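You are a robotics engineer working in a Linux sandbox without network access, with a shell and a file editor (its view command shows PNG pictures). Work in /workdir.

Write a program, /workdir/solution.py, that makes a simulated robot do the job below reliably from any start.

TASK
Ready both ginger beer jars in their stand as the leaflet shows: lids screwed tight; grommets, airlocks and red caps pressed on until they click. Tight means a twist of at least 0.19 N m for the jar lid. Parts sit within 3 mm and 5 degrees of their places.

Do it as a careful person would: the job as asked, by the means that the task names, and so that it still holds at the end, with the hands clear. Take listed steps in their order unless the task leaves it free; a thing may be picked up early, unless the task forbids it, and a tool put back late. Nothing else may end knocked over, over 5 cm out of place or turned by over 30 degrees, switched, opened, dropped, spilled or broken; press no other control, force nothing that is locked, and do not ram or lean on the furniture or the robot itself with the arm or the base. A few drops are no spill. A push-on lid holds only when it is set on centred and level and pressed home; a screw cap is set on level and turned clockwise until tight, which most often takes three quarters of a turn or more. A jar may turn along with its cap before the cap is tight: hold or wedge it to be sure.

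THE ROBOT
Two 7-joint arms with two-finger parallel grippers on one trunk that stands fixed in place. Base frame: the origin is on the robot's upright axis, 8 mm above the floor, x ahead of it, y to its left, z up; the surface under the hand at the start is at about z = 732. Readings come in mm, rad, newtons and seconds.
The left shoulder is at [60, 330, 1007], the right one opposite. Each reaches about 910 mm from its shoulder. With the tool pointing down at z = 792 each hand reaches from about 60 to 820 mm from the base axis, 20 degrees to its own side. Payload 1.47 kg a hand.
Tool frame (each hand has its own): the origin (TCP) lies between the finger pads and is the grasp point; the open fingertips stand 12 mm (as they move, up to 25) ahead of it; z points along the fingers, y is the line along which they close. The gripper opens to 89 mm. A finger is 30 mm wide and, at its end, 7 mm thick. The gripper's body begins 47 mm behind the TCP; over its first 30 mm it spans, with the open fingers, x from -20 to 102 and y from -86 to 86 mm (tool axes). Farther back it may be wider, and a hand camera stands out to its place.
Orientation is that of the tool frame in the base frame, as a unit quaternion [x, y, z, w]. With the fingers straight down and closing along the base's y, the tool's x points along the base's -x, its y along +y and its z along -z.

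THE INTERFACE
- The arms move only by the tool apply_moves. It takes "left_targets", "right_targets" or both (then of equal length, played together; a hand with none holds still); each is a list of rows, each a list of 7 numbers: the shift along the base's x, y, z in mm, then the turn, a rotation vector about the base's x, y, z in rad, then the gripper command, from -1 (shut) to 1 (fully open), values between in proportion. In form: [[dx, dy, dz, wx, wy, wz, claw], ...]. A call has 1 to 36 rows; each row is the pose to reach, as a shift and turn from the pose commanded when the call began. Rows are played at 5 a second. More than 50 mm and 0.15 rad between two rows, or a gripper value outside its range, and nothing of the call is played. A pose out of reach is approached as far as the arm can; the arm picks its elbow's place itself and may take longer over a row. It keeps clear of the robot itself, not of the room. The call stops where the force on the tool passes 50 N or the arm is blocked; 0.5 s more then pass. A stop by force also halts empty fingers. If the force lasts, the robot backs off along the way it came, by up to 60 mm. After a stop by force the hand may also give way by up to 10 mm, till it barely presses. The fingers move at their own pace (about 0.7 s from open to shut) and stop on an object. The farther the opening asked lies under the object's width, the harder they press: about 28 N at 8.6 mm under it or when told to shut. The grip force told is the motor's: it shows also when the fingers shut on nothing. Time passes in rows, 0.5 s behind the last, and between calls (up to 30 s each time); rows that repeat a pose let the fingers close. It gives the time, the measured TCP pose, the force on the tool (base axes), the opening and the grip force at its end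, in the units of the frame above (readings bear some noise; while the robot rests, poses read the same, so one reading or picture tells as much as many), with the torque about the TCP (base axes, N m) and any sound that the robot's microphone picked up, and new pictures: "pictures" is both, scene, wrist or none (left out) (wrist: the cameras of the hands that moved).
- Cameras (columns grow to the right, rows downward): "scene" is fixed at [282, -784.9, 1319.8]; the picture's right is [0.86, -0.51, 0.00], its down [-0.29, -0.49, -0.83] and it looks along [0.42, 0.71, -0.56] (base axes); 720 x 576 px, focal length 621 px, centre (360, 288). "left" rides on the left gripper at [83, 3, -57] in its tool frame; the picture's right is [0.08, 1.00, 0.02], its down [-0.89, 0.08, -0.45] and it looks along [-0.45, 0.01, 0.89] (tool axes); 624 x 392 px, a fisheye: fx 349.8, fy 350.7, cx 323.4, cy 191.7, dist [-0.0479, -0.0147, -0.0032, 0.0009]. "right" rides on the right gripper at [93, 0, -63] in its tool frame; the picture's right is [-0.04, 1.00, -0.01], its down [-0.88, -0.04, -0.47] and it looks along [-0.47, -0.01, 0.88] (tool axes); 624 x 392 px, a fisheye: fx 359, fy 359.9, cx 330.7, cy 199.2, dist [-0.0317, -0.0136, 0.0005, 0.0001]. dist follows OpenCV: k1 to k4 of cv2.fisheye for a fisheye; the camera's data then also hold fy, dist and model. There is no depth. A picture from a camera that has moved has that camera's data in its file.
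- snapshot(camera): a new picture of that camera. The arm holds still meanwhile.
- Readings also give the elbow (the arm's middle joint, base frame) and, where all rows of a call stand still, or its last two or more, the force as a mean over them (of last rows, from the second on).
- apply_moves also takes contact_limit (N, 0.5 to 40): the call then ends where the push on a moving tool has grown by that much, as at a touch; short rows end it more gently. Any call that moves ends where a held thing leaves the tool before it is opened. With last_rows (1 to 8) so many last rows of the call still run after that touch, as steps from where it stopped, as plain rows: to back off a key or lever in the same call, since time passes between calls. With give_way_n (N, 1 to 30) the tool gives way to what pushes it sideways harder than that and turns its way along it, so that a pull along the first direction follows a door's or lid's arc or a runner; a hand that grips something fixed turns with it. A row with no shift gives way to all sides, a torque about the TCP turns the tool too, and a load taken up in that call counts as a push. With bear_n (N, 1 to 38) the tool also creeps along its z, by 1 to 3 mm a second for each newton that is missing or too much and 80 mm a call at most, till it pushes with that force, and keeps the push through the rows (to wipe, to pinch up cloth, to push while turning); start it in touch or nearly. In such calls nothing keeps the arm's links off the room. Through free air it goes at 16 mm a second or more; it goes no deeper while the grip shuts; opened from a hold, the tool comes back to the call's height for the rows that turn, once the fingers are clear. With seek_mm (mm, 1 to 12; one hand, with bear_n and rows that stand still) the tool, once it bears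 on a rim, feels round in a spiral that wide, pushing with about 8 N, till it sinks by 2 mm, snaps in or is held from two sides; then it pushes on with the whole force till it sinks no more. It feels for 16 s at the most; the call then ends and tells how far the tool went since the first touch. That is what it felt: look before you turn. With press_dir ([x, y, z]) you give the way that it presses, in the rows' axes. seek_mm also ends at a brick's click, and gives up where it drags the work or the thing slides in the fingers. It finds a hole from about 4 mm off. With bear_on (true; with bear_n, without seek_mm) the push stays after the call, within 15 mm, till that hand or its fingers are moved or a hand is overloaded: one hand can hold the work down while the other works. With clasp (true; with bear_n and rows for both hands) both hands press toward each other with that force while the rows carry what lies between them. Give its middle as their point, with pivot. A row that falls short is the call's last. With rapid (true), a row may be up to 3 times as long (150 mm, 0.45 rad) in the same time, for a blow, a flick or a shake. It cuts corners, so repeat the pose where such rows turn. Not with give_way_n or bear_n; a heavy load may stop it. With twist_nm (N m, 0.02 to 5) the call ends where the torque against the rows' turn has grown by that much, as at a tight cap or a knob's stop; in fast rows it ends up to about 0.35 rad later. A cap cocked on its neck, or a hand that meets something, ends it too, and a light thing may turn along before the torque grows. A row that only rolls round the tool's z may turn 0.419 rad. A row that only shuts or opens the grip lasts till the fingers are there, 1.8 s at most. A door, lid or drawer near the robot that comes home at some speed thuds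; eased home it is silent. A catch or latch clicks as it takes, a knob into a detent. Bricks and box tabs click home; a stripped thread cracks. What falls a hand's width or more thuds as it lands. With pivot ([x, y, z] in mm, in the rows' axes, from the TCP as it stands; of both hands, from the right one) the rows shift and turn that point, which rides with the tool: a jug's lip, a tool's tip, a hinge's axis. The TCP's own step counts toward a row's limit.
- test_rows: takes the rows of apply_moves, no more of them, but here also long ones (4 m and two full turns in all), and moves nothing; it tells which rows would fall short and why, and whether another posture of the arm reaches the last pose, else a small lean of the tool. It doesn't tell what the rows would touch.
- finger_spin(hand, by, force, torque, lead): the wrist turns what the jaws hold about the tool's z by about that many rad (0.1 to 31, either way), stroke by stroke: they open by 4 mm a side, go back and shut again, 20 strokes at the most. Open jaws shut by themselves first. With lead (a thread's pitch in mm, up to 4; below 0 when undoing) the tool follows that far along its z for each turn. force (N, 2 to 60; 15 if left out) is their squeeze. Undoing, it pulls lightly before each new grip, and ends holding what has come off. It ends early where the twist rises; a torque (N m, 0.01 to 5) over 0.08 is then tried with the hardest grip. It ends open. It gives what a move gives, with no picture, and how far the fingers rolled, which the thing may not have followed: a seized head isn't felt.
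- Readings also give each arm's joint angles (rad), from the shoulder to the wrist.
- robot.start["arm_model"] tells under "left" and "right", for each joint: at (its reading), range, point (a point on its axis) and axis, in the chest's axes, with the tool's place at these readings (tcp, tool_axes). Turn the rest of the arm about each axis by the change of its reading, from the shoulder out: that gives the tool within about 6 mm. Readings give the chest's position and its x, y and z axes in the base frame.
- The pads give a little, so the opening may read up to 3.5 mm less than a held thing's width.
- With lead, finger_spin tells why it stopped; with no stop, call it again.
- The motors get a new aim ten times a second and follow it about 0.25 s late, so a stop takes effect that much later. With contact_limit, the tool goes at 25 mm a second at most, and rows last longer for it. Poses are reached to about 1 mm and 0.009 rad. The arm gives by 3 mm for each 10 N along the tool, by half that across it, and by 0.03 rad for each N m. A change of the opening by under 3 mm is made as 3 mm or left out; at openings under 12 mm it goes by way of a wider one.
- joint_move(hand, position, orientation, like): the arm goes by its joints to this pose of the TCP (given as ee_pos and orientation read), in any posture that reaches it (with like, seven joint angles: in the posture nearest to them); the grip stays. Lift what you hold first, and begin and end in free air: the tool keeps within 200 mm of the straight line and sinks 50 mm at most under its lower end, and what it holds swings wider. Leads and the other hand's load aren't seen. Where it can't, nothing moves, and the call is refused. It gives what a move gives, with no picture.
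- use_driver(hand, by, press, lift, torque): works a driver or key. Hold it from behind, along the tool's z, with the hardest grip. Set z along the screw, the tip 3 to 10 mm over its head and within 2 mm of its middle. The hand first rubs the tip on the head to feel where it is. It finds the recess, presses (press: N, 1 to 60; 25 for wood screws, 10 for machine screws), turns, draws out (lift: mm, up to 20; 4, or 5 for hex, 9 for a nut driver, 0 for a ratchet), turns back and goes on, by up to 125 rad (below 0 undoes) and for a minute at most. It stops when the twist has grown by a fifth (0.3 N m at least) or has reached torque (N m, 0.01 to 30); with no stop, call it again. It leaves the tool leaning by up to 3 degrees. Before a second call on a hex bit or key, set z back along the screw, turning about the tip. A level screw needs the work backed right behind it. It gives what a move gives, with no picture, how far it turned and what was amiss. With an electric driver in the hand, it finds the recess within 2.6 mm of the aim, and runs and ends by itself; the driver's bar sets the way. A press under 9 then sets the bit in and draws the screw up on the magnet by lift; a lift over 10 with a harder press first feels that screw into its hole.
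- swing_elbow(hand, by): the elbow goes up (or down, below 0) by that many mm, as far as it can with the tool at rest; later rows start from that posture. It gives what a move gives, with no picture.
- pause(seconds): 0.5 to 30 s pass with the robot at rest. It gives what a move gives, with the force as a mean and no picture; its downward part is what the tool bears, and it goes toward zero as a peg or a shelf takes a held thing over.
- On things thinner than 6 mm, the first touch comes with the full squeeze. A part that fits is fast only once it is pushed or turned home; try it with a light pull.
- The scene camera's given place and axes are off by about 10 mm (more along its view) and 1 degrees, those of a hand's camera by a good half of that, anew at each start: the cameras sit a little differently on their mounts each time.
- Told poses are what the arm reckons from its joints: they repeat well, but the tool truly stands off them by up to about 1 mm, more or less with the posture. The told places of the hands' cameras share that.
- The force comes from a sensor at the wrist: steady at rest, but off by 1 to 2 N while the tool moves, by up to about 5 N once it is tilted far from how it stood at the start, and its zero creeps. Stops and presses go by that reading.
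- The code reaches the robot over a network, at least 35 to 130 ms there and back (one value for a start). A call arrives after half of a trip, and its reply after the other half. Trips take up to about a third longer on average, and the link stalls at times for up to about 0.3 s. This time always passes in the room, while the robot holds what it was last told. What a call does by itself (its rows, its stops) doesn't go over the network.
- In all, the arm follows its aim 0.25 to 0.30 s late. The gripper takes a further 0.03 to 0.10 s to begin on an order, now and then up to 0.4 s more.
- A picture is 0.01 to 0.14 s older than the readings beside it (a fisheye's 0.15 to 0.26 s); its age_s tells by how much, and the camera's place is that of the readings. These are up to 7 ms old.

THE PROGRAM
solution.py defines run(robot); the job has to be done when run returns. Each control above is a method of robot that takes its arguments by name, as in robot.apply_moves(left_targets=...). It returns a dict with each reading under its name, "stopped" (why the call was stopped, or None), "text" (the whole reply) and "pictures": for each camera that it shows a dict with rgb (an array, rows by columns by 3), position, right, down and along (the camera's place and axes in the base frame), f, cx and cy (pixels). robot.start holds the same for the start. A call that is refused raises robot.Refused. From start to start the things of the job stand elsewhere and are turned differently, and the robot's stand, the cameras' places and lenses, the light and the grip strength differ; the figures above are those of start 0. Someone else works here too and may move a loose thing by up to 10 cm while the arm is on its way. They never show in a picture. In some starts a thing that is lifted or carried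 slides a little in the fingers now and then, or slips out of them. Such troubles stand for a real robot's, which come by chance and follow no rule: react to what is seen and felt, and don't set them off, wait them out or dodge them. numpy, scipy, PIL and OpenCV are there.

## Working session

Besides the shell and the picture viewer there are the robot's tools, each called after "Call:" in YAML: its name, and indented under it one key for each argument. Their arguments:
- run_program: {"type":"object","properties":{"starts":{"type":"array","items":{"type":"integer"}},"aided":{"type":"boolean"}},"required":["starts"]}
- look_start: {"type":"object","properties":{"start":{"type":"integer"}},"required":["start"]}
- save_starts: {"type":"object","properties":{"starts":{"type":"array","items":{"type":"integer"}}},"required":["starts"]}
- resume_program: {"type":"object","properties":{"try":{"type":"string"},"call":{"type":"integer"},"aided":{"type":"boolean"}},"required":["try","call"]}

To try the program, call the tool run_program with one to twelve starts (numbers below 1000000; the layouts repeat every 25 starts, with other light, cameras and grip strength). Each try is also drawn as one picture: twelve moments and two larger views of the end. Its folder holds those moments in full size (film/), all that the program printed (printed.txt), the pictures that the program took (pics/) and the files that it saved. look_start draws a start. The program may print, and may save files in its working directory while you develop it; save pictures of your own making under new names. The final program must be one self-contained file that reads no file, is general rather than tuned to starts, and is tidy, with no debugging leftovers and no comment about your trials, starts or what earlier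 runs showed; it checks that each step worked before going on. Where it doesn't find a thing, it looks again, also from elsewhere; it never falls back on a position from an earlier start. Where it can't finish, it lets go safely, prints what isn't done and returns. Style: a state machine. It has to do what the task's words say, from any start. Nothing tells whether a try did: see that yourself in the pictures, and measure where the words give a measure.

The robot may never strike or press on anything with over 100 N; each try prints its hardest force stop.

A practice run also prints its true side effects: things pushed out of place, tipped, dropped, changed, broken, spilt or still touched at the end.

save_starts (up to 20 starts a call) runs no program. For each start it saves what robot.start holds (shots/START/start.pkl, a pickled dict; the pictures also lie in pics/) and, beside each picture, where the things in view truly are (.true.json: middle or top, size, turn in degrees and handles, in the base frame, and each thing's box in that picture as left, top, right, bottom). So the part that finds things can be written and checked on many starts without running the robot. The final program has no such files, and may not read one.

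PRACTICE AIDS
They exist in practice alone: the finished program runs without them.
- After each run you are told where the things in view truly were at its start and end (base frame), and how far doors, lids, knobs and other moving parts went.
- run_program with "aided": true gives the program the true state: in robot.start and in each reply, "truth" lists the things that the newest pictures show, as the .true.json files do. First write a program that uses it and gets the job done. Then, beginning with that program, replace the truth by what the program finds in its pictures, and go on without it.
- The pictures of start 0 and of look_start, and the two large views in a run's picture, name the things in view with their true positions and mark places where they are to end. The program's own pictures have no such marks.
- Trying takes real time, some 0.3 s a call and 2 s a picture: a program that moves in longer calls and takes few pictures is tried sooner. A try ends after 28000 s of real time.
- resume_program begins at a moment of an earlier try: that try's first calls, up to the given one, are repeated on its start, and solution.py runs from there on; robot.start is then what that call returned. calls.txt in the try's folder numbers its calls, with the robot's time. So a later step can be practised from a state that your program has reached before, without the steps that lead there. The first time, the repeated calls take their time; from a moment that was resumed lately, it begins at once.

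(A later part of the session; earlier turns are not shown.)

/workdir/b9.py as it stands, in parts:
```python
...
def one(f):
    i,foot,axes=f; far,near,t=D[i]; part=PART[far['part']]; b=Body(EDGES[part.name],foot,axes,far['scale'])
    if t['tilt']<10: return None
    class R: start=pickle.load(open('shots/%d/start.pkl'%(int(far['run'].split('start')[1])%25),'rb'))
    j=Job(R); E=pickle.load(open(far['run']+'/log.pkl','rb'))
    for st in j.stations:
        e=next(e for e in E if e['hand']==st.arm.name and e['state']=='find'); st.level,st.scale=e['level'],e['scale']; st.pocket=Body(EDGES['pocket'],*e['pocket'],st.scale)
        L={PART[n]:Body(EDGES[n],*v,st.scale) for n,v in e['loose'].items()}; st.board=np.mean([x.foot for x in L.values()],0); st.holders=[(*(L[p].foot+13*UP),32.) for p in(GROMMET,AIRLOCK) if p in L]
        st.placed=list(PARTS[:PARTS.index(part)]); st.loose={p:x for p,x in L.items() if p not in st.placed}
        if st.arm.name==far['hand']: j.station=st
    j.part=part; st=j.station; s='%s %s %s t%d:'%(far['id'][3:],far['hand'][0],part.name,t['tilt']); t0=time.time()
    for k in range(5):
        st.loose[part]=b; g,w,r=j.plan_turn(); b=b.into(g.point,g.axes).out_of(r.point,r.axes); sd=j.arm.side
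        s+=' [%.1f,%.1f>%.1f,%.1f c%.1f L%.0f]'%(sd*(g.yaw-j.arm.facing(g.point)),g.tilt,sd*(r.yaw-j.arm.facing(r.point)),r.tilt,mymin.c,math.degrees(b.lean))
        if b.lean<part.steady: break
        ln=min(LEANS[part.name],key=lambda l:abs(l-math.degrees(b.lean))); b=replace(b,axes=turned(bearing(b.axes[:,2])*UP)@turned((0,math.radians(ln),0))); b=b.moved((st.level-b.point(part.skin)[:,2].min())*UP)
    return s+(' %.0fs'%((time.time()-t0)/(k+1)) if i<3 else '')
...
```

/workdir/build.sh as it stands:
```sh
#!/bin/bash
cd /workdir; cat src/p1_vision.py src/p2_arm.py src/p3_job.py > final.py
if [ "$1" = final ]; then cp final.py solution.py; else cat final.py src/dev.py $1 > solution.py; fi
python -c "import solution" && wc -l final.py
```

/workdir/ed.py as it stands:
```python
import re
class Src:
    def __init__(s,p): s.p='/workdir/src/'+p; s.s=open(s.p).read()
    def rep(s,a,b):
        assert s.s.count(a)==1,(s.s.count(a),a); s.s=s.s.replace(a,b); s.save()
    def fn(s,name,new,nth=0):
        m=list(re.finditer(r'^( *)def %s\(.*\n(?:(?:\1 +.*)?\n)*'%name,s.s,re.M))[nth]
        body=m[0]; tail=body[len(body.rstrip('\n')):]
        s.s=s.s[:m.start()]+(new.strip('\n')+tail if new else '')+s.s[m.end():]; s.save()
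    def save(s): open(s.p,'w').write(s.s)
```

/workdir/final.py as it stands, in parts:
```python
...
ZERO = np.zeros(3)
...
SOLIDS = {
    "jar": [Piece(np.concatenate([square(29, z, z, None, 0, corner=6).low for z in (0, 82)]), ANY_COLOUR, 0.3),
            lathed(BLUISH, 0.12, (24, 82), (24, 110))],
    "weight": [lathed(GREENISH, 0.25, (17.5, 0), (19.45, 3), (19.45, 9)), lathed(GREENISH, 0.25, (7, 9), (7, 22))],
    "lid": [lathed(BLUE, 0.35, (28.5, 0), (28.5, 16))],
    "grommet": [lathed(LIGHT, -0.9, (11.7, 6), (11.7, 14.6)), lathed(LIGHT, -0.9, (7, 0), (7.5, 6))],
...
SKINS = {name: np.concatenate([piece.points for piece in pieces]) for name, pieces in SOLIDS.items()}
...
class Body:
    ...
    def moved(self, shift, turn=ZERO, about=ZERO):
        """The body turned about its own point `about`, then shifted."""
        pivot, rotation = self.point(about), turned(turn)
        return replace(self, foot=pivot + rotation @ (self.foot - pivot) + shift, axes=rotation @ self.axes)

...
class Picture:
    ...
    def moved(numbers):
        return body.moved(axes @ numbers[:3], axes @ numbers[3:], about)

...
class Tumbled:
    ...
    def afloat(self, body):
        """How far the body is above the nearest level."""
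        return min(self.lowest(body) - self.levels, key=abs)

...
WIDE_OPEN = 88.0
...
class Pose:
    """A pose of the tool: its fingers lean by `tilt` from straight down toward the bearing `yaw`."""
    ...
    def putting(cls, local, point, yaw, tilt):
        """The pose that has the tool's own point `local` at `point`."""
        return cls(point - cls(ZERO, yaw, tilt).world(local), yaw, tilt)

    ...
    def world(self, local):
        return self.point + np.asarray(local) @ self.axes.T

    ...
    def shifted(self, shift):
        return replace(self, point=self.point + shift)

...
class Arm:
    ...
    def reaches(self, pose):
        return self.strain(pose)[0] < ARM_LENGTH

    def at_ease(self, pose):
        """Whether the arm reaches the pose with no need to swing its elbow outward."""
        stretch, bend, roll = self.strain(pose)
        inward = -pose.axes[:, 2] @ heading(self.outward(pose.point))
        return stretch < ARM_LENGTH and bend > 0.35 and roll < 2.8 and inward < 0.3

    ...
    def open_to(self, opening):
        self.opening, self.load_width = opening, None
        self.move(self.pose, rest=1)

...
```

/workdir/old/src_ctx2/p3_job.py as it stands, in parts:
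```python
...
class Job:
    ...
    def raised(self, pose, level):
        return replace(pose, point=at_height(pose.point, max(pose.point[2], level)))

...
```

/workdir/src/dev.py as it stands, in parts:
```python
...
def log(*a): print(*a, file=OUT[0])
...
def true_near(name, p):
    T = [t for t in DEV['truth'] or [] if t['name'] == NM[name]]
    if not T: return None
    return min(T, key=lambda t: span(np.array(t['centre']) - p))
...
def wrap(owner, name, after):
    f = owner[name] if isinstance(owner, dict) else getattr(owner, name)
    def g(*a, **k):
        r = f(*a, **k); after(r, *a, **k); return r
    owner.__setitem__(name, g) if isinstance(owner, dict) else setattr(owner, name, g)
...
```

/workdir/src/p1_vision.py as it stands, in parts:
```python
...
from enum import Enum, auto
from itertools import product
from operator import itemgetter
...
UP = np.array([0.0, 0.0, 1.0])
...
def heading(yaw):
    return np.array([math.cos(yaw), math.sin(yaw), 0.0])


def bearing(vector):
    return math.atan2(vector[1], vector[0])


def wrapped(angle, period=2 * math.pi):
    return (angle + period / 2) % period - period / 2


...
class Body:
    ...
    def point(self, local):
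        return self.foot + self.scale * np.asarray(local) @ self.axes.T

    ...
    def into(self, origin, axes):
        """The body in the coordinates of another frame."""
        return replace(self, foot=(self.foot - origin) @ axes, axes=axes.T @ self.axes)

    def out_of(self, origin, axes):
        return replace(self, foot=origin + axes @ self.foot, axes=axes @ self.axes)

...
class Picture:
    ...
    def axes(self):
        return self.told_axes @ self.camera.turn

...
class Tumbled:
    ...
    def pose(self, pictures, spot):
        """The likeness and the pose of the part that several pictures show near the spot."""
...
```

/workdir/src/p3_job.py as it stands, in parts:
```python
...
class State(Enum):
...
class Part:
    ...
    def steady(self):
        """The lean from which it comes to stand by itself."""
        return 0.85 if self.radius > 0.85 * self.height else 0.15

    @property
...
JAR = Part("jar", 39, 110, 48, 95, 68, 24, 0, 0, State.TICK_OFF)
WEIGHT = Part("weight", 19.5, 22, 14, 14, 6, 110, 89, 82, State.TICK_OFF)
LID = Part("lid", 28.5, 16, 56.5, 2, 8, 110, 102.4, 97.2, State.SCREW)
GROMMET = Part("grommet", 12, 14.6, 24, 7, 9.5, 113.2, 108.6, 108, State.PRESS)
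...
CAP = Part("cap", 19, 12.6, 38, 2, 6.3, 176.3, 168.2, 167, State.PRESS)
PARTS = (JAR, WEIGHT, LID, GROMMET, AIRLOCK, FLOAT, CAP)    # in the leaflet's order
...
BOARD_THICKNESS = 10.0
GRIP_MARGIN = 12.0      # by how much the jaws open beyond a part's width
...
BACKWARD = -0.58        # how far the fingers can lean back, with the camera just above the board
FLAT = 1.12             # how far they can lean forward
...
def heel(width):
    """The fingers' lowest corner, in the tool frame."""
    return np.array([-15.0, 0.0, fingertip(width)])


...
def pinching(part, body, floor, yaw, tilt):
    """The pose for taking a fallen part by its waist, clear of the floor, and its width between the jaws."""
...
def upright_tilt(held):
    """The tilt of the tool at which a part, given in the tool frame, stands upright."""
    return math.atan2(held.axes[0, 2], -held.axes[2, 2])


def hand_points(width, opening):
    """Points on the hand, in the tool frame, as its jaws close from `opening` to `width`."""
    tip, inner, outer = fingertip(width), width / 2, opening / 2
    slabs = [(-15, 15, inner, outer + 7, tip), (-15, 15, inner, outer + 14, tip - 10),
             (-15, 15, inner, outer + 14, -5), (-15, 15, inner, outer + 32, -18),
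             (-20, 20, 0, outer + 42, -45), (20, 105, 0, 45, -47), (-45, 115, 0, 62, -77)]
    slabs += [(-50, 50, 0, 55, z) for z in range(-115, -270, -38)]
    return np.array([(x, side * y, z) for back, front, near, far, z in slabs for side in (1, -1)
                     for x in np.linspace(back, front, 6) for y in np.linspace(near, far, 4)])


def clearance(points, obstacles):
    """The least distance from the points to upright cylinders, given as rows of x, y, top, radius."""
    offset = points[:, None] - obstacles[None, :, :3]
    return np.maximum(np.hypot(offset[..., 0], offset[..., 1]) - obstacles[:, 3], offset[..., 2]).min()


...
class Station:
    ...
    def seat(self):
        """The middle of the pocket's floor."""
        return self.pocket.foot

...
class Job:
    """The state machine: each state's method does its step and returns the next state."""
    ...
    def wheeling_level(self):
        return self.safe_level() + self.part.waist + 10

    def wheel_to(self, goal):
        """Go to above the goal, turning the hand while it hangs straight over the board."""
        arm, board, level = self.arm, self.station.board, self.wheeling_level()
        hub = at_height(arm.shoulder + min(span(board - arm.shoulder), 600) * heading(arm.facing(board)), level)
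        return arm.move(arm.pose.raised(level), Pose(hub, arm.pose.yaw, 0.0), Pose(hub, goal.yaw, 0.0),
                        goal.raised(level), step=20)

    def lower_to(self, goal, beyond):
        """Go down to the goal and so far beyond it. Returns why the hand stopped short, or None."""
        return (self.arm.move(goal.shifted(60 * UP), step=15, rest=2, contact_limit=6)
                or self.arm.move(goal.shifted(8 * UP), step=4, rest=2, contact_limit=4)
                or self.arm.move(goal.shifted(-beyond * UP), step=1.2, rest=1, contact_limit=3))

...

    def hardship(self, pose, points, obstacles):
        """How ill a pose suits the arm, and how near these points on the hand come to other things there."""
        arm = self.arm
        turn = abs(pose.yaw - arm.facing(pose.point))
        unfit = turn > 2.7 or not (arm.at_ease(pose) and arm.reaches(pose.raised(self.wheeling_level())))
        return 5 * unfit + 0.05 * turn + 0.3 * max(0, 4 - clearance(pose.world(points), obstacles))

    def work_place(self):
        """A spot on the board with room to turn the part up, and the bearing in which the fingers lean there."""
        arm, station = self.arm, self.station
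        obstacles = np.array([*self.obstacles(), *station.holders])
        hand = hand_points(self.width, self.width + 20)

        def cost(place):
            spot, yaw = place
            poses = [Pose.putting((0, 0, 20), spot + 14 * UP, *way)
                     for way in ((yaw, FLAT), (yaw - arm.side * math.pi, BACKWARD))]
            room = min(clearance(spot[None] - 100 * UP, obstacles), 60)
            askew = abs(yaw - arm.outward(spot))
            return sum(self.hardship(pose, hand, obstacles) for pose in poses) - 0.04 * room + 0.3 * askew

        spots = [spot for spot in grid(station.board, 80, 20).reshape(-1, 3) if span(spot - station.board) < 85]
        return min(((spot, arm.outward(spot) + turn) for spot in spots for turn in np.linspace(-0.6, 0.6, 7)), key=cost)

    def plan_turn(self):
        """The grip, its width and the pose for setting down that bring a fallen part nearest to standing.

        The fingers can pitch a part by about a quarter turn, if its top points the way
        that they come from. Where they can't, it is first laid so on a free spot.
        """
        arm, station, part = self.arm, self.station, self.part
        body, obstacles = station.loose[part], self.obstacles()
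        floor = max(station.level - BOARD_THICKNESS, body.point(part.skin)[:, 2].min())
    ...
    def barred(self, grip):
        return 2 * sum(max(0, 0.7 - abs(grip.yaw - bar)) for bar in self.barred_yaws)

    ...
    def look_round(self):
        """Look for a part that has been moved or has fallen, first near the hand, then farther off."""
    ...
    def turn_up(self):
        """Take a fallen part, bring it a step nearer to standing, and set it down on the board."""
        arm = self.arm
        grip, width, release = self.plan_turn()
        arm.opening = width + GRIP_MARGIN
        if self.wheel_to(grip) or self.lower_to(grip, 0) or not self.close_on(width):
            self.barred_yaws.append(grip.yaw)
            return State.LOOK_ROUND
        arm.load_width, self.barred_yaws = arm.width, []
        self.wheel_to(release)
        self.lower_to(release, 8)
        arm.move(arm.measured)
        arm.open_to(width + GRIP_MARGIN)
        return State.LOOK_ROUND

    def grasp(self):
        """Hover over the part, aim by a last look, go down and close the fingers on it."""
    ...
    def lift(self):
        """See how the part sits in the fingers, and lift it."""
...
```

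```bash
cd /workdir && cat > e1.py <<'E'
from ed import Src
j=Src('p3_job.py')
j.fn('plan_turn','''
    def pinches(self, obstacles):
        """The ways to take a fallen part, each as its cost, pose and width."""
        station, part = self.station, self.part
        body = station.loose[part]
        on_table = body.point(part.skin)[:, 2].min() < station.level - BOARD_THICKNESS / 2
        floor, facing = station.level - BOARD_THICKNESS * on_table, self.arm.facing(body.foot)
        lies = math.sin(body.lean) > 0.19
        yaws = bearing(body.axes[:, 2 if lies else 1]) + np.radians(range(0, 360, 90 if lies or part is JAR else 30))
        for yaw, tilt in product(yaws, (BACKWARD, -0.52, -0.2, 0.0, 0.2, 0.45, 0.7, 1.05, FLAT)):
            grip, width = pinching(part, body, floor, facing + wrapped(yaw - facing), tilt)
            if width + GRIP_MARGIN < WIDE_OPEN and not 0.2 < abs(grip.axes[:, 1] @ body.axes[:, 2]) < 0.95:
                yield self.hardship(grip, width, obstacles) + self.barred(grip) + 0.2 * abs(tilt), grip, width

    def releases(self, held, width, spot, leaning, obstacles):
        """The ways to set a held part down on the spot, each as its cost, with the work that is left, and pose."""
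        part, level = self.part, self.station.level
        points = np.concatenate([held.point(part.skin), [heel(width), heel(width) * (-1, 1, 1)]])
        for quarters, turn in product(range(-2, 3), np.arange(-4, 2) * math.pi / 4):
            square = upright_tilt(held) + quarters * math.pi / 2
            tilt = np.clip(square, BACKWARD, FLAT)
            if abs(tilt - square) > (0.03 if quarters else part.steady):
                continue
            release = Pose.putting(held.point(part.waist * UP), spot, leaning + self.arm.side * turn, tilt)
            release = release.shifted((level - release.world(points)[:, 2].min()) * UP)
            body = held.out_of(release.point, release.axes)
            fall = body.point(part.skin)[:, 2].min() - level
            left = 2 * abs(quarters) + abs(tilt - square) + bool(quarters) * body.axes[:, 2] @ heading(leaning)
            yield self.hardship(release, width, obstacles) + left + 0.03 * fall, release

    def plan_turn(self):
        """The cost, grip, width and pose for setting down that bring a fallen part nearest to standing.

        The fingers can pitch a part by a quarter turn if its top points the way that they
        come from. Where they can't come from there, the part is first laid to suit them.
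        """
        body, obstacles = self.station.loose[self.part], self.obstacles()
        spot, leaning = self.work_place()
        return min(((taking + leaving, grip, width, release) for taking, grip, width in self.pinches(obstacles)
                    for leaving, release in self.releases(body.into(grip.point, grip.axes), width, spot, leaning,
                                                          obstacles)), key=first)
''')
j.fn('hardship','''
    def hardship(self, pose, width, obstacles):
        """How ill a pose suits the arm, and how near the hand comes to other things there."""
        arm, hand = self.arm, pose.world(hand_points(width, width + GRIP_MARGIN))
        turn = abs(pose.yaw - arm.facing(pose.point))
        unfit = turn > 2.7 or not (arm.at_ease(pose) and arm.reaches(pose.raised(self.wheeling_level())))
        return 5 * unfit + 0.05 * turn + 0.3 * max(0, 4 - clearance(hand, obstacles))
''')
j.rep('''        hand = hand_points(self.width, self.width + 20)
''','')
j.rep("self.hardship(pose, hand, obstacles) for pose in poses)","self.hardship(pose, self.width + 10, obstacles) for pose in poses)")
j.rep("def hand_points(","@cache\ndef hand_points(")
j.rep("else 0.15\n","else 0.03\n")
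j.rep('''        grip, width, release = self.plan_turn()
''','''        cost, grip, width, release = self.plan_turn()
        if cost > 12:
            return State.GIVE_UP
''')
Src('p1_vision.py').rep("from itertools","from functools import cache\nfrom itertools")
E
python e1.py; ./build.sh; sed -i 's/g,w,r=j.plan_turn()/_,g,w,r=j.plan_turn()/' b9.py; timeout 575 python b9.py | sed 's/\] \[/|/g'
```

```text
1545 final.py
s0:22 l airlock t90: [-0.5,0.5>1.0,0.5 c0.2 L89|1.0,0.7>0.2,0.0 c0.2 L90|0.2,0.0>1.0,0.7 c0.1 L90|-2.2,-0.6>-0.6,0.5 c0.3 L90|2.6,0.0>1.0,0.6 c0.2 L90] 1s
s13:54 r airlock t66: [-1.6,-0.2>0.6,0.9 c0.2 L0]
s15:20 l airlock t90: [-2.0,-0.5>0.6,1.1 c1.5 L90|0.6,0.2>0.6,0.8 c0.1 L90|0.6,0.0>0.6,0.9 c0.1 L90|0.6,0.2>0.6,0.9 c0.1 L90|0.6,0.0>0.6,0.7 c0.1 L90]
s15:56 r airlock t90: [-1.6,-0.6>0.4,1.0 c1.9 L90|2.0,0.0>1.2,0.0 c1.2 L90|-2.0,-0.5>0.4,1.1 c0.2 L0]
s18:40 r airlock t91: [-1.1,-0.6>1.0,1.0 c3.2 L0]
s5:17 l airlock t91: [-1.7,-0.5>0.4,1.1 c0.2 L0]
s5:54 r airlock t90: [1.9,0.0>1.0,-0.0 c1.1 L90|2.5,0.2>-1.4,-0.5 c0.2 L90|-1.4,0.0>-1.4,-0.6 c0.2 L90|-1.4,0.0>-1.4,-0.6 c0.2 L90|-1.4,0.0>-1.4,-0.6 c0.2 L90]
s8:20 l airlock t90: [-1.3,-0.5>0.8,1.1 c0.2 L0]
s8:48 r airlock t90: [-1.7,-0.5>1.0,1.1 c0.2 L0]
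s23:41 l cap t159: [-2.5,-0.6>0.6,1.0 c3.2 L90|-1.0,0.0>0.6,1.1 c0.1 L90|0.6,0.0>0.6,1.1 c0.2 L90|0.6,0.0>0.6,1.1 c0.2 L90|0.6,0.0>0.6,1.1 c0.2 L90]
s23:88 r cap t90: [0.9,1.1>0.2,-0.5 c0.5 L0]
s5:33 l cap t148: [-0.9,-0.5>0.4,1.1 c3.1 L90|2.0,0.0>0.4,0.2 c0.1 L90|0.4,0.0>0.4,0.9 c0.0 L90|0.4,0.0>-1.2,-0.4 c0.1 L90|-1.2,0.0>0.4,0.2 c0.1 L90]
s5:75 r cap t180: [1.1,1.1>-1.4,-0.5 c3.1 L90|0.2,0.0>1.0,-0.3 c0.1 L90|1.0,0.0>-0.6,0.6 c0.1 L90|-0.6,0.0>-1.4,-0.6 c0.1 L90|1.8,0.0>1.0,0.9 c0.1 L90]
s0:62 r float t89: [-0.8,0.0>0.4,0.0 c0.1 L87|0.4,-0.2>0.4,0.9 c0.2 L90|0.4,-0.2>1.2,0.2 c0.1 L90|1.2,-0.2>0.4,-0.0 c0.1 L90|0.4,-0.2>1.2,0.2 c0.1 L90]
s11:27 l float t89: [2.0,-0.2>0.2,-0.2 c5.8 L89|-1.4,0.0>1.0,0.0 c1.1 L90|-0.6,0.0>0.2,0.1 c0.0 L90|0.2,0.0>-0.6,0.4 c0.0 L90|-0.6,0.0>0.2,0.2 c0.0 L90]
s11:66 r float t89: [0.4,0.0>-2.2,0.0 c1.1 L90|-0.6,0.5>1.7,-0.2 c0.2 L90|0.2,0.0>-2.2,-0.0 c1.1 L90|-0.6,0.5>1.7,-0.2 c0.2 L90|0.2,0.0>-2.2,-0.0 c1.1 L90]
s13:26 l float t90: [0.9,0.0>-0.2,0.0 c0.1 L89|-0.2,0.0>0.6,0.7 c0.1 L90|0.6,0.5>0.6,0.0 c0.1 L90|0.6,0.5>0.6,0.0 c0.1 L90|0.6,0.5>0.6,0.0 c0.1 L90]
s13:61 r float t89: [1.0,0.0>-1.8,0.0 c1.1 L90|1.4,1.1>0.6,-0.5 c0.3 L0]
s15:63 r float t180: [-1.2,-0.5>0.4,1.0 c3.1 L90|0.4,0.0>-2.0,-0.0 c1.1 L90|-0.4,0.2>1.2,1.1 c0.3 L90|-2.0,-0.2>1.2,0.4 c0.2 L90|1.2,0.0>0.4,0.0 c0.1 L90]
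s18:47 r float t89: [-1.3,0.0>1.0,-0.0 c1.1 L90|1.0,1.1>0.2,-0.5 c0.3 L0]
s23:27 l float t89: [-2.6,1.1>-1.7,-0.5 c8.7 L0]
s23:74 r float t89: [-0.0,0.0>-2.2,0.0 c1.1 L90|1.0,1.1>0.2,-0.5 c0.3 L0]
s5:61 r float t90: [0.9,0.0>0.2,0.0 c0.1 L89|0.2,0.0>0.2,-0.0 c0.0 L90|-1.4,-0.5>1.0,1.1 c0.4 L0]
s8:27 l float t180: [1.3,1.1>0.8,-0.4 c1.7 L90|-0.7,-0.2>-0.0,0.4 c0.1 L90|-0.0,0.2>-0.0,-0.4 c0.0 L90|-0.0,0.2>-0.0,-0.4 c0.0 L90|-0.0,0.2>-0.0,-0.4 c0.0 L90]
s8:55 r float t89: [-0.2,0.2>0.2,0.2 c0.1 L87|-1.4,0.2>1.0,0.2 c1.2 L90|2.5,-0.5>0.2,0.3 c0.3 L90|0.2,0.2>-0.6,0.4 c0.1 L90|-0.6,0.5>1.0,0.9 c0.2 L90]
s0:30 l grommet t180: [0.4,1.1>-2.1,-0.5 c3.5 L90|2.5,0.0>1.0,1.1 c0.3 L90|-2.2,0.0>1.0,-0.1 c0.2 L90|1.0,0.0>1.0,0.7 c0.2 L90|1.0,0.0>1.0,0.6 c0.1 L90] 1s
s0:69 r grommet t180: [1.3,1.1>0.2,-0.5 c1.7 L90|1.8,0.2>0.2,-0.5 c0.1 L90|0.2,0.0>0.2,-0.1 c0.0 L90|0.2,0.0>0.2,-0.1 c0.0 L90|0.2,0.0>0.2,-0.1 c0.0 L90]
s11:73 r grommet t90: [-0.5,0.5>-0.6,0.5 c2.1 L90|1.0,-0.2>1.0,1.0 c0.2 L90|1.0,-0.2>1.0,0.7 c0.2 L90|1.0,-0.2>-0.6,0.5 c0.1 L90|1.0,1.1>-2.2,-0.5 c0.5 L0]
s15:70 r grommet t180: [0.6,-0.6>0.4,1.0 c3.3 L90|2.0,0.5>-2.0,-0.5 c0.3 L90|1.2,0.2>0.4,-0.1 c0.1 L90|0.4,0.0>1.2,0.5 c0.1 L90|1.2,0.2>0.4,-0.1 c0.1 L90]
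s23:34 l grommet t90: [-1.6,0.0>0.6,0.0 c0.1 L90|0.6,0.2>-0.2,0.0 c0.1 L90|-0.2,0.2>0.6,0.5 c0.1 L90|0.6,0.2>-0.2,0.0 c0.1 L90|-0.2,0.2>0.6,0.5 c0.1 L90]
s23:81 r grommet t180: [1.4,1.1>0.2,-0.5 c1.7 L90|0.2,0.0>1.0,0.0 c1.1 L90|2.5,0.5>0.2,-0.3 c0.2 L90|0.2,0.0>1.0,0.5 c0.1 L90|1.0,0.0>-0.6,0.2 c0.1 L90]
s5:68 r grommet t180: [0.6,1.1>-1.2,-0.5 c3.2 L90|0.4,-0.2>1.2,0.4 c0.1 L90|1.2,0.0>0.4,0.2 c0.1 L90|0.4,0.0>-0.4,-0.3 c0.0 L90|-0.4,0.0>-1.2,-0.6 c0.1 L90]
s0:15 l jar t90: [2.3,1.1>-2.2,-0.4 c7.1 L0] 1s
s0:48 r jar t90: [2.4,-0.2>0.4,-0.2 c2.6 L90|0.4,0.0>1.2,0.0 c1.2 L90|-2.0,-0.6>0.4,1.0 c0.7 L0]
s18:63 r lid t180: [2.1,0.0>0.2,-0.0 c4.1 L180|-2.4,-0.6>1.0,1.0 c3.3 L90|-0.6,0.0>1.0,0.3 c0.1 L90|-2.2,0.0>0.2,0.1 c0.1 L90|0.2,-0.2>1.0,1.1 c0.1 L90]
s5:89 r lid t180: [0.6,1.1>-1.4,-0.5 c3.9 L90|0.2,0.0>0.2,-0.2 c0.0 L90|0.2,0.0>1.0,0.9 c0.1 L90|1.0,0.0>-0.6,0.3 c0.1 L90|-0.6,0.0>-0.6,0.3 c0.1 L90]
s8:73 r lid t180: [0.3,-0.5>0.6,1.1 c2.9 L90|-1.0,0.0>0.6,-0.2 c0.1 L90|0.6,0.0>-1.0,-0.5 c0.1 L90|-1.0,0.0>0.6,0.9 c0.1 L90|0.6,0.0>-0.2,-0.1 c0.0 L90]
s0:83 r weight t136: [-0.6,0.2>0.2,-0.6 c1.4 L91|1.8,-0.2>0.2,0.1 c0.1 L90|0.2,0.0>1.0,0.9 c0.1 L90|1.0,0.0>0.2,0.1 c0.1 L90|0.2,0.0>1.0,0.9 c0.1 L90]
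s15:37 l weight t136: [-1.6,-0.6>1.2,1.1 c11.2 L39]
s15:78 r weight t27: [2.2,0.0>0.4,0.8 c8.1 L90|0.4,0.0>1.2,1.1 c0.6 L26]
s23:48 l weight t136: [-3.0,1.1>0.2,0.4 c13.3 L180|-2.6,-0.5>1.0,1.1 c3.3 L42]
s8:39 l weight t90: [-1.0,0.0>0.6,-0.0 c0.1 L90|0.6,0.0>0.6,0.9 c0.1 L90|0.6,0.0>0.6,0.9 c0.1 L90|0.6,0.0>0.6,0.9 c0.1 L90|0.6,0.0>0.6,0.9 c0.1 L90]
s8:66 r weight t23: [0.3,-0.5>1.2,1.1 c1.1 L42]
```

```bash
cd /workdir && cat > e1.py <<'E'
from ed import Src
j=Src('p3_job.py')
j.fn('releases','''
    def releases(self, grip, width, spot, leaning, obstacles):
        """The ways to set the part down on the spot, each as its cost, with the work that is left, and pose."""
        part, level = self.part, self.station.level
        held = self.station.loose[part].into(grip.point, grip.axes)
        points = np.concatenate([held.point(part.skin), [heel(width), heel(width) * (-1, 1, 1)]])
        tilts = {grip.tilt}
        if abs(held.axes[1, 2]) < 0.5:
            tilts.update(np.clip(upright_tilt(held) + np.radians([-90, 0, 90]), BACKWARD, FLAT))
        for tilt, turn in product(tilts, np.arange(-4, 2) * math.pi / 4):
            release = Pose.putting(held.point(part.waist * UP), spot, leaning + self.arm.side * turn, tilt)
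            release = release.shifted((level - release.world(points)[:, 2].min()) * UP)
            body = held.out_of(release.point, release.axes)
            if body.lean < part.steady:
                left = body.lean
            elif tilt == grip.tilt or abs(body.lean - math.pi / 2) < 0.03:
                left = 2 + body.axes[:, 2] @ heading(leaning) + 2 * (body.lean > 2.5)
            else:
                continue
            fall = body.point(part.skin)[:, 2].min() - level
            yield self.hardship(release, width, obstacles) + left + 0.03 * fall, release
''')
j.fn('plan_turn','''
    def plan_turn(self):
        """The cost, grip, width and pose for setting down that bring a fallen part nearest to standing.

        The fingers can pitch a part by a quarter turn if its top points the way that they
        come from. Where they can't come from there, the part is first laid to suit them.
        """
        place, obstacles = self.work_place(), self.obstacles()
        return min(((taking + leaving, grip, width, release) for taking, grip, width in self.pinches(obstacles)
                    for leaving, release in self.releases(grip, width, *place, obstacles)), key=first)
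''')
E
python e1.py; ./build.sh; timeout 575 python b9.py | sed 's/\] \[/|/g' > v/o.txt; awk -F'|' 'NF>2' v/o.txt; awk -F'|' '{print NF}' v/o.txt | sort | uniq -c
```

```text
1548 final.py
s15:56 r airlock t90: [-1.6,0.0>0.4,0.0 c1.6 L91|2.0,0.0>1.2,0.0 c1.2 L90|-2.0,-0.5>0.4,1.1 c0.2 L0]
s11:27 l float t89: [2.0,-0.2>1.7,-0.2 c7.2 L89|0.2,0.0>1.0,0.0 c1.1 L90|1.0,1.1>-2.1,-0.5 c0.4 L0]
s15:63 r float t180: [-1.2,-0.5>0.4,1.0 c3.1 L90|0.4,0.0>-2.0,-0.0 c1.1 L90|1.2,1.1>-1.9,-0.5 c0.4 L0]
s0:30 l grommet t180: [0.4,1.1>-2.1,-0.5 c3.5 L90|1.0,0.0>-2.2,-0.0 c1.2 L90|1.0,1.1>-2.2,-0.5 c0.5 L0] 2s
s0:69 r grommet t180: [1.3,1.1>0.2,-0.5 c1.7 L90|0.2,0.0>1.0,0.0 c1.1 L90|1.0,1.1>0.2,-0.5 c0.4 L0]
s11:73 r grommet t90: [-0.5,0.5>-0.6,0.5 c2.1 L90|1.0,0.2>-0.6,0.2 c1.1 L90|1.0,1.1>-2.2,-0.5 c0.5 L0]
s15:70 r grommet t180: [0.6,-0.6>0.4,1.0 c3.3 L90|0.4,0.0>-2.0,0.0 c1.1 L90|1.2,1.1>-1.9,-0.5 c0.5 L0]
s23:81 r grommet t180: [1.4,1.1>0.2,-0.5 c1.7 L90|0.2,0.0>1.0,0.0 c1.1 L90|1.0,1.1>0.2,-0.5 c0.4 L0]
s5:68 r grommet t180: [0.6,1.1>-1.2,-0.5 c3.2 L90|-1.2,0.0>1.2,0.0 c1.1 L90|1.2,1.1>-1.2,-0.5 c0.5 L0]
s0:48 r jar t90: [2.4,-0.2>0.4,-0.2 c2.6 L90|0.4,0.0>1.2,0.0 c1.2 L90|-2.0,-0.6>0.4,1.0 c0.7 L0]
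s18:63 r lid t180: [2.1,0.0>0.2,0.0 c4.1 L180|0.9,1.1>0.2,-0.5 c2.3 L90|0.2,0.0>1.0,0.0 c1.1 L90|-2.2,-0.2>1.0,1.1 c0.6 L14]
s0:83 r weight t136: [-0.6,0.2>0.2,-0.6 c1.4 L91|0.2,0.0>1.0,0.0 c1.1 L90|1.0,1.1>0.2,-0.5 c0.5 L0]
s23:48 l weight t136: [-3.0,0.2>-0.6,0.2 c12.5 L136|-0.6,0.2>-0.6,0.2 c2.1 L136|-0.6,0.2>-0.6,0.2 c2.1 L136|-0.6,0.2>-0.6,0.2 c2.1 L136|-0.6,0.2>-0.6,0.2 c2.1 L136]
      9 1
     21 2
     11 3
      1 4
      1 5
```

```bash
cd /workdir && cat >> src/dev.py <<'E'
def on_pose(r, T, pics, spot):
    sc, b = r; t = true_near(T.name, spot); h = [p for p in PARTS if p.name == T.name][0].height
    log('POSE', T.name, '%.2f lean %.0f afloat %.1f' % (sc, math.degrees(b.lean), T.afloat(b)), *(('true', t['tilt'], 'err', b.point(h / 2 * UP) - t['centre']) if t else (b.foot,)))
wrap(Tumbled, 'pose', on_pose)
wrap(Tumbled, 'hints', lambda r, *a: log('    hints', *['%.2f %s' % h for h in r[:2]]))
wrap(Job, 'plan_turn', lambda r, j: log('PLAN c%.1f w%.0f' % (r[0], r[2]), *['%s %.1f,%.2f' % (p.point, j.arm.side * (p.yaw - j.arm.facing(p.point)), p.tilt) for p in (r[1], r[3])]))
E
cat > xsab.py <<'E'

SAB = {}
_find = Job.find
def sab_find(self):
    r = _find(self); key = (self.arm.name, self.part.name); st = self.station; part = self.part
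    if r is not State.GRASP or key in SAB: return r
    rng = SAB.setdefault('rng', np.random.default_rng(int(abs(st.seat[0]) * 100))); SAB[key] = 1
    if rng.random() > dict(jar=.2, weight=.4, lid=.3, grommet=.7, airlock=.6, float=.6, cap=.4)[part.name]: return r
    log('NOTE sabotage', *key)
    if part in (LID, CAP, WEIGHT, GROMMET):
        for k in range(3 if part is not WEIGHT and rng.random() < .7 else 1):
            b = st.loose[part]; b = b.moved(ZERO, math.pi * b.axes[:, 1], (10.3 if part is GROMMET else 5 if part is WEIGHT else part.height / 2) * UP)
            if b.lean < .3: break
            st.loose[part] = b; keep = SKINS[part.name]
            if k == 0 and part in (WEIGHT, GROMMET): SKINS[part.name] = SOLIDS[part.name][0].points
            try: self.turn_up()
            finally: SKINS[part.name] = keep
            r = self.look_round()
            if r is not State.TURN_UP: break
        log('NOTE sabotaged'); return r
    if self.grasp() is not State.LIFT: return State.FIND
    self.lift(); spot, lean = self.work_place(); f = self.arm.facing(spot)
    p = Pose.putting(self.held.foot, spot + (35 if part is JAR else 25) * UP, f + self.arm.side * rng.uniform(-2.2, .2), -.55)
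    if not self.arm.reaches(p.raised(1000)): p = Pose.putting(self.held.foot, spot + (35 if part is JAR else 25) * UP, lean - .3 * self.arm.side, 1.1)
    self.wheel_to(p); self.lower_to(p, 0); self.arm.open_to(WIDE_OPEN); log('NOTE sabotaged')
    return State.LOOK_ROUND
Job.find = sab_find
E
./build.sh xsab.py
```

```text
1548 final.py
```

Call:
run_program:
  starts: [3,5,8,11,15,23]
  aided: true

```text
start 3: the program ran to its end; ended at 1737 s after 847 calls; force stops 0; side effects: none; picture: runs/017_start3/film.png
truly, at the start (base frame, mm): jar stand middle [750.0, -123.0, 748.0], turned -110.0 degrees; starter jar middle [798.0, 64.0, 792.0], turned 97.0 degrees; glass weight middle [689.0, 33.0, 750.0], turned -145.0 degrees; airlock float middle [725.0, 141.0, 754.0], turned 65.0 degrees; starter jar middle [704.0, -315.0, 792.0], turned 35.0 degrees; glass weight middle [619.0, -298.0, 750.0], turned 130.0 degrees; airlock float middle [640.0, -350.0, 754.0], turned 63.0 degrees; jar lid middle [635.0, 56.0, 747.0], turned -106.0 degrees; grommet middle [642.0, 118.0, 747.0], turned -161.0 degrees; airlock middle [791.0, 148.0, 772.0], turned -154.0 degrees; dust cap middle [743.0, 212.0, 746.0], turned 158.0 degrees; jar lid middle [554.0, -268.0, 747.0], turned -167.0 degrees; grommet middle [525.0, -368.0, 747.0], turned -149.0 degrees; airlock middle [702.0, -378.0, 772.0], turned -57.0 degrees; dust cap middle [637.0, -409.0, 746.0], turned -61.0 degrees; parts board middle [715.0, 117.0, 741.0], turned -94.0 degrees
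truly, at the end (base frame, mm): jar stand middle [750.0, -123.0, 748.0], turned -110.0 degrees; starter jar middle [767.0, -76.0, 796.0], turned 68.0 degrees; starter jar middle [733.0, -170.0, 796.0], turned 68.0 degrees; glass weight middle [732.0, -170.0, 833.0], turned 136.0 degrees; jar lid middle [767.0, -76.0, 844.0], turned 30.0 degrees; airlock middle [767.0, -76.0, 880.0], turned -170.0 degrees; dust cap middle [767.0, -76.0, 909.0], turned 138.0 degrees; jar lid middle [733.0, -170.0, 844.0], turned -33.0 degrees; grommet middle [733.0, -170.0, 853.0], turned -144.0 degrees; airlock middle [733.0, -170.0, 880.0], turned -40.0 degrees; dust cap middle [733.0, -170.0, 909.0], turned 21.0 degrees; parts board middle [628.0, -356.0, 741.0], turned -100.0 degrees
left jar: ready
right jar: ready

start 5: the program ran to its end; ended at 3317 s after 1349 calls; force stops 0; side effects: gb lock1 on the floor; pressed on panel door leaf with the arm or base; picture: runs/017_start5/film.png
truly, at the start (base frame, mm): jar stand middle [686.0, -51.0, 754.0], turned -89.0 degrees; starter jar middle [793.0, 137.0, 797.0], turned -83.0 degrees; glass weight middle [709.0, 144.0, 756.0], turned 32.0 degrees; airlock float middle [690.0, 190.0, 760.0], turned -157.0 degrees; starter jar middle [787.0, -257.0, 797.0], turned 130.0 degrees; glass weight middle [702.0, -209.0, 756.0], turned -117.0 degrees; airlock float middle [694.0, -297.0, 760.0], turned -108.0 degrees; jar lid middle [598.0, 131.0, 753.0], turned -16.0 degrees; grommet middle [580.0, 210.0, 753.0], turned 179.0 degrees; airlock middle [763.0, 224.0, 777.0], turned 3.0 degrees; dust cap middle [702.0, 275.0, 751.0], turned 69.0 degrees; jar lid middle [637.0, -227.0, 753.0], turned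 133.0 degrees; grommet middle [607.0, -277.0, 753.0], turned 150.0 degrees; airlock middle [790.0, -348.0, 777.0], turned -103.0 degrees; dust cap middle [721.0, -375.0, 751.0], turned -100.0 degrees; parts board middle [687.0, 200.0, 747.0], turned -78.0 degrees
truly, at the end (base frame, mm): jar stand middle [686.0, -51.0, 754.0], turned -89.0 degrees; starter jar middle [685.0, -3.0, 800.0], turned -89.0 degrees; glass weight middle [686.0, -4.0, 836.0], turned 17.0 degrees; airlock float middle [685.0, -3.0, 894.0], turned 57.0 degrees; starter jar middle [687.0, -99.0, 800.0], turned 179.0 degrees; glass weight middle [687.0, -99.0, 836.0], turned 87.0 degrees; airlock float middle [694.0, -297.0, 760.0], turned -108.0 degrees; jar lid middle [685.0, -3.0, 847.0], turned 89.0 degrees; grommet middle [685.0, -3.0, 856.0], turned 100.0 degrees; airlock middle [685.0, -3.0, 881.0], turned 4.0 degrees; dust cap middle [685.0, -3.0, 910.0], turned -97.0 degrees; jar lid middle [687.0, -99.0, 847.0], turned -133.0 degrees; grommet middle [687.0, -99.0, 856.0], turned -147.0 degrees; airlock middle [451.0, -13.0, 11.0], turned -158.0 degrees; dust cap middle [721.0, -375.0, 751.0], turned -100.0 degrees; parts board middle [701.0, -292.0, 747.0], turned -96.0 degrees
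left jar: ready
right jar: not done: airlock, float, cap

start 8: the program ran to its end; ended at 1050 s after 484 calls; force stops 0; side effects: none; picture: runs/017_start8/film.png
truly, at the start (base frame, mm): jar stand middle [707.0, 66.0, 769.0], turned -90.0 degrees; starter jar middle [725.0, 274.0, 816.0], turned -71.0 degrees; glass weight middle [647.0, 252.0, 771.0], turned 104.0 degrees; airlock float middle [648.0, 340.0, 775.0], turned 60.0 degrees; starter jar middle [784.0, -94.0, 816.0], turned 39.0 degrees; glass weight middle [687.0, -87.0, 771.0], turned 60.0 degrees; airlock float middle [704.0, -207.0, 775.0], turned -116.0 degrees; jar lid middle [527.0, 254.0, 768.0], turned 76.0 degrees; grommet middle [532.0, 363.0, 768.0], turned 137.0 degrees; airlock middle [713.0, 338.0, 795.0], turned 82.0 degrees; dust cap middle [660.0, 402.0, 766.0], turned -33.0 degrees; jar lid middle [589.0, -100.0, 768.0], turned -88.0 degrees; grommet middle [599.0, -181.0, 768.0], turned -38.0 degrees; airlock middle [771.0, -227.0, 795.0], turned -36.0 degrees; dust cap middle [716.0, -285.0, 766.0], turned 109.0 degrees; parts board middle [631.0, 328.0, 762.0], turned -90.0 degrees
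truly, at the end (base frame, mm): jar stand middle [707.0, 66.0, 769.0], turned -90.0 degrees; starter jar middle [707.0, 119.0, 820.0], turned -91.0 degrees; airlock float middle [705.0, 122.0, 924.0], turned 36.0 degrees; starter jar middle [644.0, -163.0, 816.0], turned 120.0 degrees; glass weight middle [687.0, -87.0, 771.0], turned 60.0 degrees; airlock float middle [704.0, -207.0, 775.0], turned -116.0 degrees; jar lid middle [707.0, 119.0, 872.0], turned -105.0 degrees; grommet middle [707.0, 119.0, 882.0], turned 169.0 degrees; airlock middle [707.0, 119.0, 910.0], turned -94.0 degrees; dust cap middle [707.0, 119.0, 942.0], turned -60.0 degrees; jar lid middle [589.0, -100.0, 768.0], turned -88.0 degrees; grommet middle [599.0, -181.0, 768.0], turned -38.0 degrees; airlock middle [771.0, -227.0, 795.0], turned -36.0 degrees; dust cap middle [716.0, -285.0, 766.0], turned 109.0 degrees; parts board middle [631.0, 328.0, 762.0], turned -90.0 degrees; parts board middle [691.0, -182.0, 762.0], turned -89.0 degrees
left jar: ready
right jar: not done: jar, weight, lid, grommet, airlock, float, cap

start 11: the program ran to its end; ended at 1632 s after 802 calls; force stops 0; side effects: none; picture: runs/017_start11/film.png
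truly, at the start (base frame, mm): jar stand middle [674.0, 88.0, 766.0], turned -79.0 degrees; starter jar middle [761.0, 300.0, 813.0], turned 57.0 degrees; glass weight middle [674.0, 253.0, 768.0], turned 144.0 degrees; airlock float middle [662.0, 328.0, 772.0], turned -111.0 degrees; starter jar middle [806.0, -49.0, 813.0], turned -44.0 degrees; glass weight middle [725.0, -60.0, 768.0], turned -30.0 degrees; airlock float middle [767.0, -175.0, 772.0], turned -59.0 degrees; jar lid middle [574.0, 253.0, 765.0], turned -132.0 degrees; grommet middle [558.0, 331.0, 765.0], turned 115.0 degrees; airlock middle [723.0, 397.0, 791.0], turned -132.0 degrees; dust cap middle [671.0, 407.0, 763.0], turned -15.0 degrees; jar lid middle [641.0, -125.0, 765.0], turned 176.0 degrees; grommet middle [666.0, -197.0, 765.0], turned 60.0 degrees; airlock middle [859.0, -122.0, 791.0], turned -45.0 degrees; dust cap middle [775.0, -227.0, 763.0], turned 177.0 degrees; parts board middle [755.0, -144.0, 759.0], turned -75.0 degrees
truly, at the end (base frame, mm): jar stand middle [674.0, 88.0, 766.0], turned -79.0 degrees; starter jar middle [663.0, 140.0, 817.0], turned 11.0 degrees; glass weight middle [662.0, 140.0, 855.0], turned 133.0 degrees; airlock float middle [661.0, 140.0, 919.0], turned -127.0 degrees; starter jar middle [684.0, 37.0, 817.0], turned -81.0 degrees; glass weight middle [683.0, 35.0, 855.0], turned -25.0 degrees; airlock float middle [683.0, 36.0, 919.0], turned -40.0 degrees; jar lid middle [663.0, 140.0, 867.0], turned -13.0 degrees; grommet middle [663.0, 140.0, 877.0], turned 59.0 degrees; airlock middle [663.0, 140.0, 905.0], turned 88.0 degrees; dust cap middle [663.0, 140.0, 936.0], turned -41.0 degrees; jar lid middle [684.0, 37.0, 867.0],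 turned -73.0 degrees; grommet middle [684.0, 37.0, 877.0], turned 17.0 degrees; airlock middle [684.0, 37.0, 905.0], turned -29.0 degrees; dust cap middle [684.0, 37.0, 936.0], turned -161.0 degrees; parts board middle [653.0, 343.0, 759.0], turned -82.0 degrees
left jar: ready
right jar: ready

start 15: the program ran to its end; ended at 792 s after 228 calls; force stops 0; side effects: none; picture: runs/017_start15/film.png
truly, at the start (base frame, mm): jar stand middle [692.0, -12.0, 754.0], turned -79.0 degrees; starter jar middle [730.0, 185.0, 799.0], turned 6.0 degrees; glass weight middle [647.0, 197.0, 756.0], turned 42.0 degrees; airlock float middle [699.0, 288.0, 760.0], turned 54.0 degrees; starter jar middle [764.0, -198.0, 799.0], turned 81.0 degrees; glass weight middle [687.0, -195.0, 756.0], turned -145.0 degrees; airlock float middle [688.0, -273.0, 760.0], turned 163.0 degrees; jar lid middle [553.0, 232.0, 753.0], turned 73.0 degrees; grommet middle [592.0, 315.0, 753.0], turned 150.0 degrees; airlock middle [761.0, 270.0, 779.0], turned 159.0 degrees; dust cap middle [722.0, 349.0, 752.0], turned -120.0 degrees; jar lid middle [616.0, -189.0, 753.0], turned -5.0 degrees; grommet middle [587.0, -285.0, 753.0], turned -23.0 degrees; airlock middle [769.0, -306.0, 779.0], turned -75.0 degrees; dust cap middle [713.0, -310.0, 752.0], turned -26.0 degrees; parts board middle [679.0, 265.0, 747.0], turned -105.0 degrees
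truly, at the end (base frame, mm): jar stand middle [708.0, -15.0, 754.0], turned -90.0 degrees; starter jar middle [701.0, 252.0, 774.0], turned 146.0 degrees; glass weight middle [646.0, 196.0, 756.0], turned 43.0 degrees; airlock float middle [626.0, 558.0, 745.0], turned 173.0 degrees; starter jar middle [717.0, -179.0, 774.0], turned 49.0 degrees; glass weight middle [655.0, -211.0, 756.0], turned -142.0 degrees; airlock float middle [688.0, -273.0, 760.0], turned 163.0 degrees; jar lid middle [553.0, 232.0, 753.0], turned 73.0 degrees; grommet middle [592.0, 315.0, 753.0], turned 150.0 degrees; airlock middle [759.0, 225.0, 761.0], turned 169.0 degrees; dust cap middle [802.0, 583.0, 742.0], turned 174.0 degrees; jar lid middle [610.0, -188.0, 753.0], turned -10.0 degrees; grommet middle [587.0, -285.0, 753.0], turned -23.0 degrees; airlock middle [769.0, -306.0, 779.0], turned -75.0 degrees; dust cap middle [713.0, -310.0, 752.0], turned -26.0 degrees; parts board middle [679.0, 265.0, 747.0], turned -105.0 degrees
left jar: not done: jar, weight, lid, grommet, airlock, float, cap
right jar: not done: jar, weight, lid, grommet, airlock, float, cap

start 23: the program ran to its end; ended at 2252 s after 853 calls; force stops 0; side effects: none; picture: runs/017_start23/film.png
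truly, at the start (base frame, mm): jar stand middle [641.0, -178.0, 755.0], turned -144.0 degrees; starter jar middle [764.0, 9.0, 797.0], turned -106.0 degrees; glass weight middle [701.0, -3.0, 756.0], turned -79.0 degrees; airlock float middle [694.0, 60.0, 760.0], turned -13.0 degrees; starter jar middle [656.0, -346.0, 797.0], turned -79.0 degrees; glass weight middle [565.0, -357.0, 756.0], turned -10.0 degrees; airlock float middle [593.0, -415.0, 760.0], turned 23.0 degrees; jar lid middle [627.0, 36.0, 754.0], turned -94.0 degrees; grommet middle [634.0, 114.0, 753.0], turned -162.0 degrees; airlock middle [773.0, 87.0, 778.0], turned -163.0 degrees; dust cap middle [732.0, 131.0, 752.0], turned 3.0 degrees; jar lid middle [493.0, -351.0, 754.0], turned -16.0 degrees; grommet middle [497.0, -410.0, 753.0], turned -13.0 degrees; airlock middle [643.0, -447.0, 778.0], turned -42.0 degrees; dust cap middle [604.0, -485.0, 752.0], turned -3.0 degrees; parts board middle [584.0, -428.0, 748.0], turned -95.0 degrees
truly, at the end (base frame, mm): jar stand middle [640.0, -177.0, 755.0], turned -146.0 degrees; starter jar middle [680.0, -150.0, 801.0], turned -148.0 degrees; glass weight middle [680.0, -150.0, 836.0], turned -78.0 degrees; airlock float middle [694.0, 60.0, 760.0], turned -13.0 degrees; starter jar middle [658.0, -346.0, 797.0], turned -79.0 degrees; glass weight middle [565.0, -357.0, 756.0], turned -10.0 degrees; airlock float middle [593.0, -415.0, 760.0], turned 23.0 degrees; jar lid middle [680.0, -150.0, 847.0], turned -124.0 degrees; grommet middle [680.0, -150.0, 856.0], turned 62.0 degrees; airlock middle [610.0, 24.0, 761.0], turned -124.0 degrees; dust cap middle [732.0, 131.0, 752.0], turned 3.0 degrees; jar lid middle [493.0, -351.0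, 754.0], turned -16.0 degrees; grommet middle [497.0, -410.0, 753.0], turned -13.0 degrees; airlock middle [643.0, -447.0, 778.0], turned -42.0 degrees; dust cap middle [604.0, -485.0, 752.0], turned -3.0 degrees; parts board middle [584.0, -428.0, 748.0], turned -95.0 degrees
the jar slipped out of the right hand
the jar slipped out of the left hand
the lid slipped out of the left hand
the grommet slipped out of the left hand
the airlock slipped out of the left hand
the airlock slipped out of the left hand
left jar: not done: airlock, float, cap
right jar: not done: jar, weight, lid, grommet, airlock, float, cap
```

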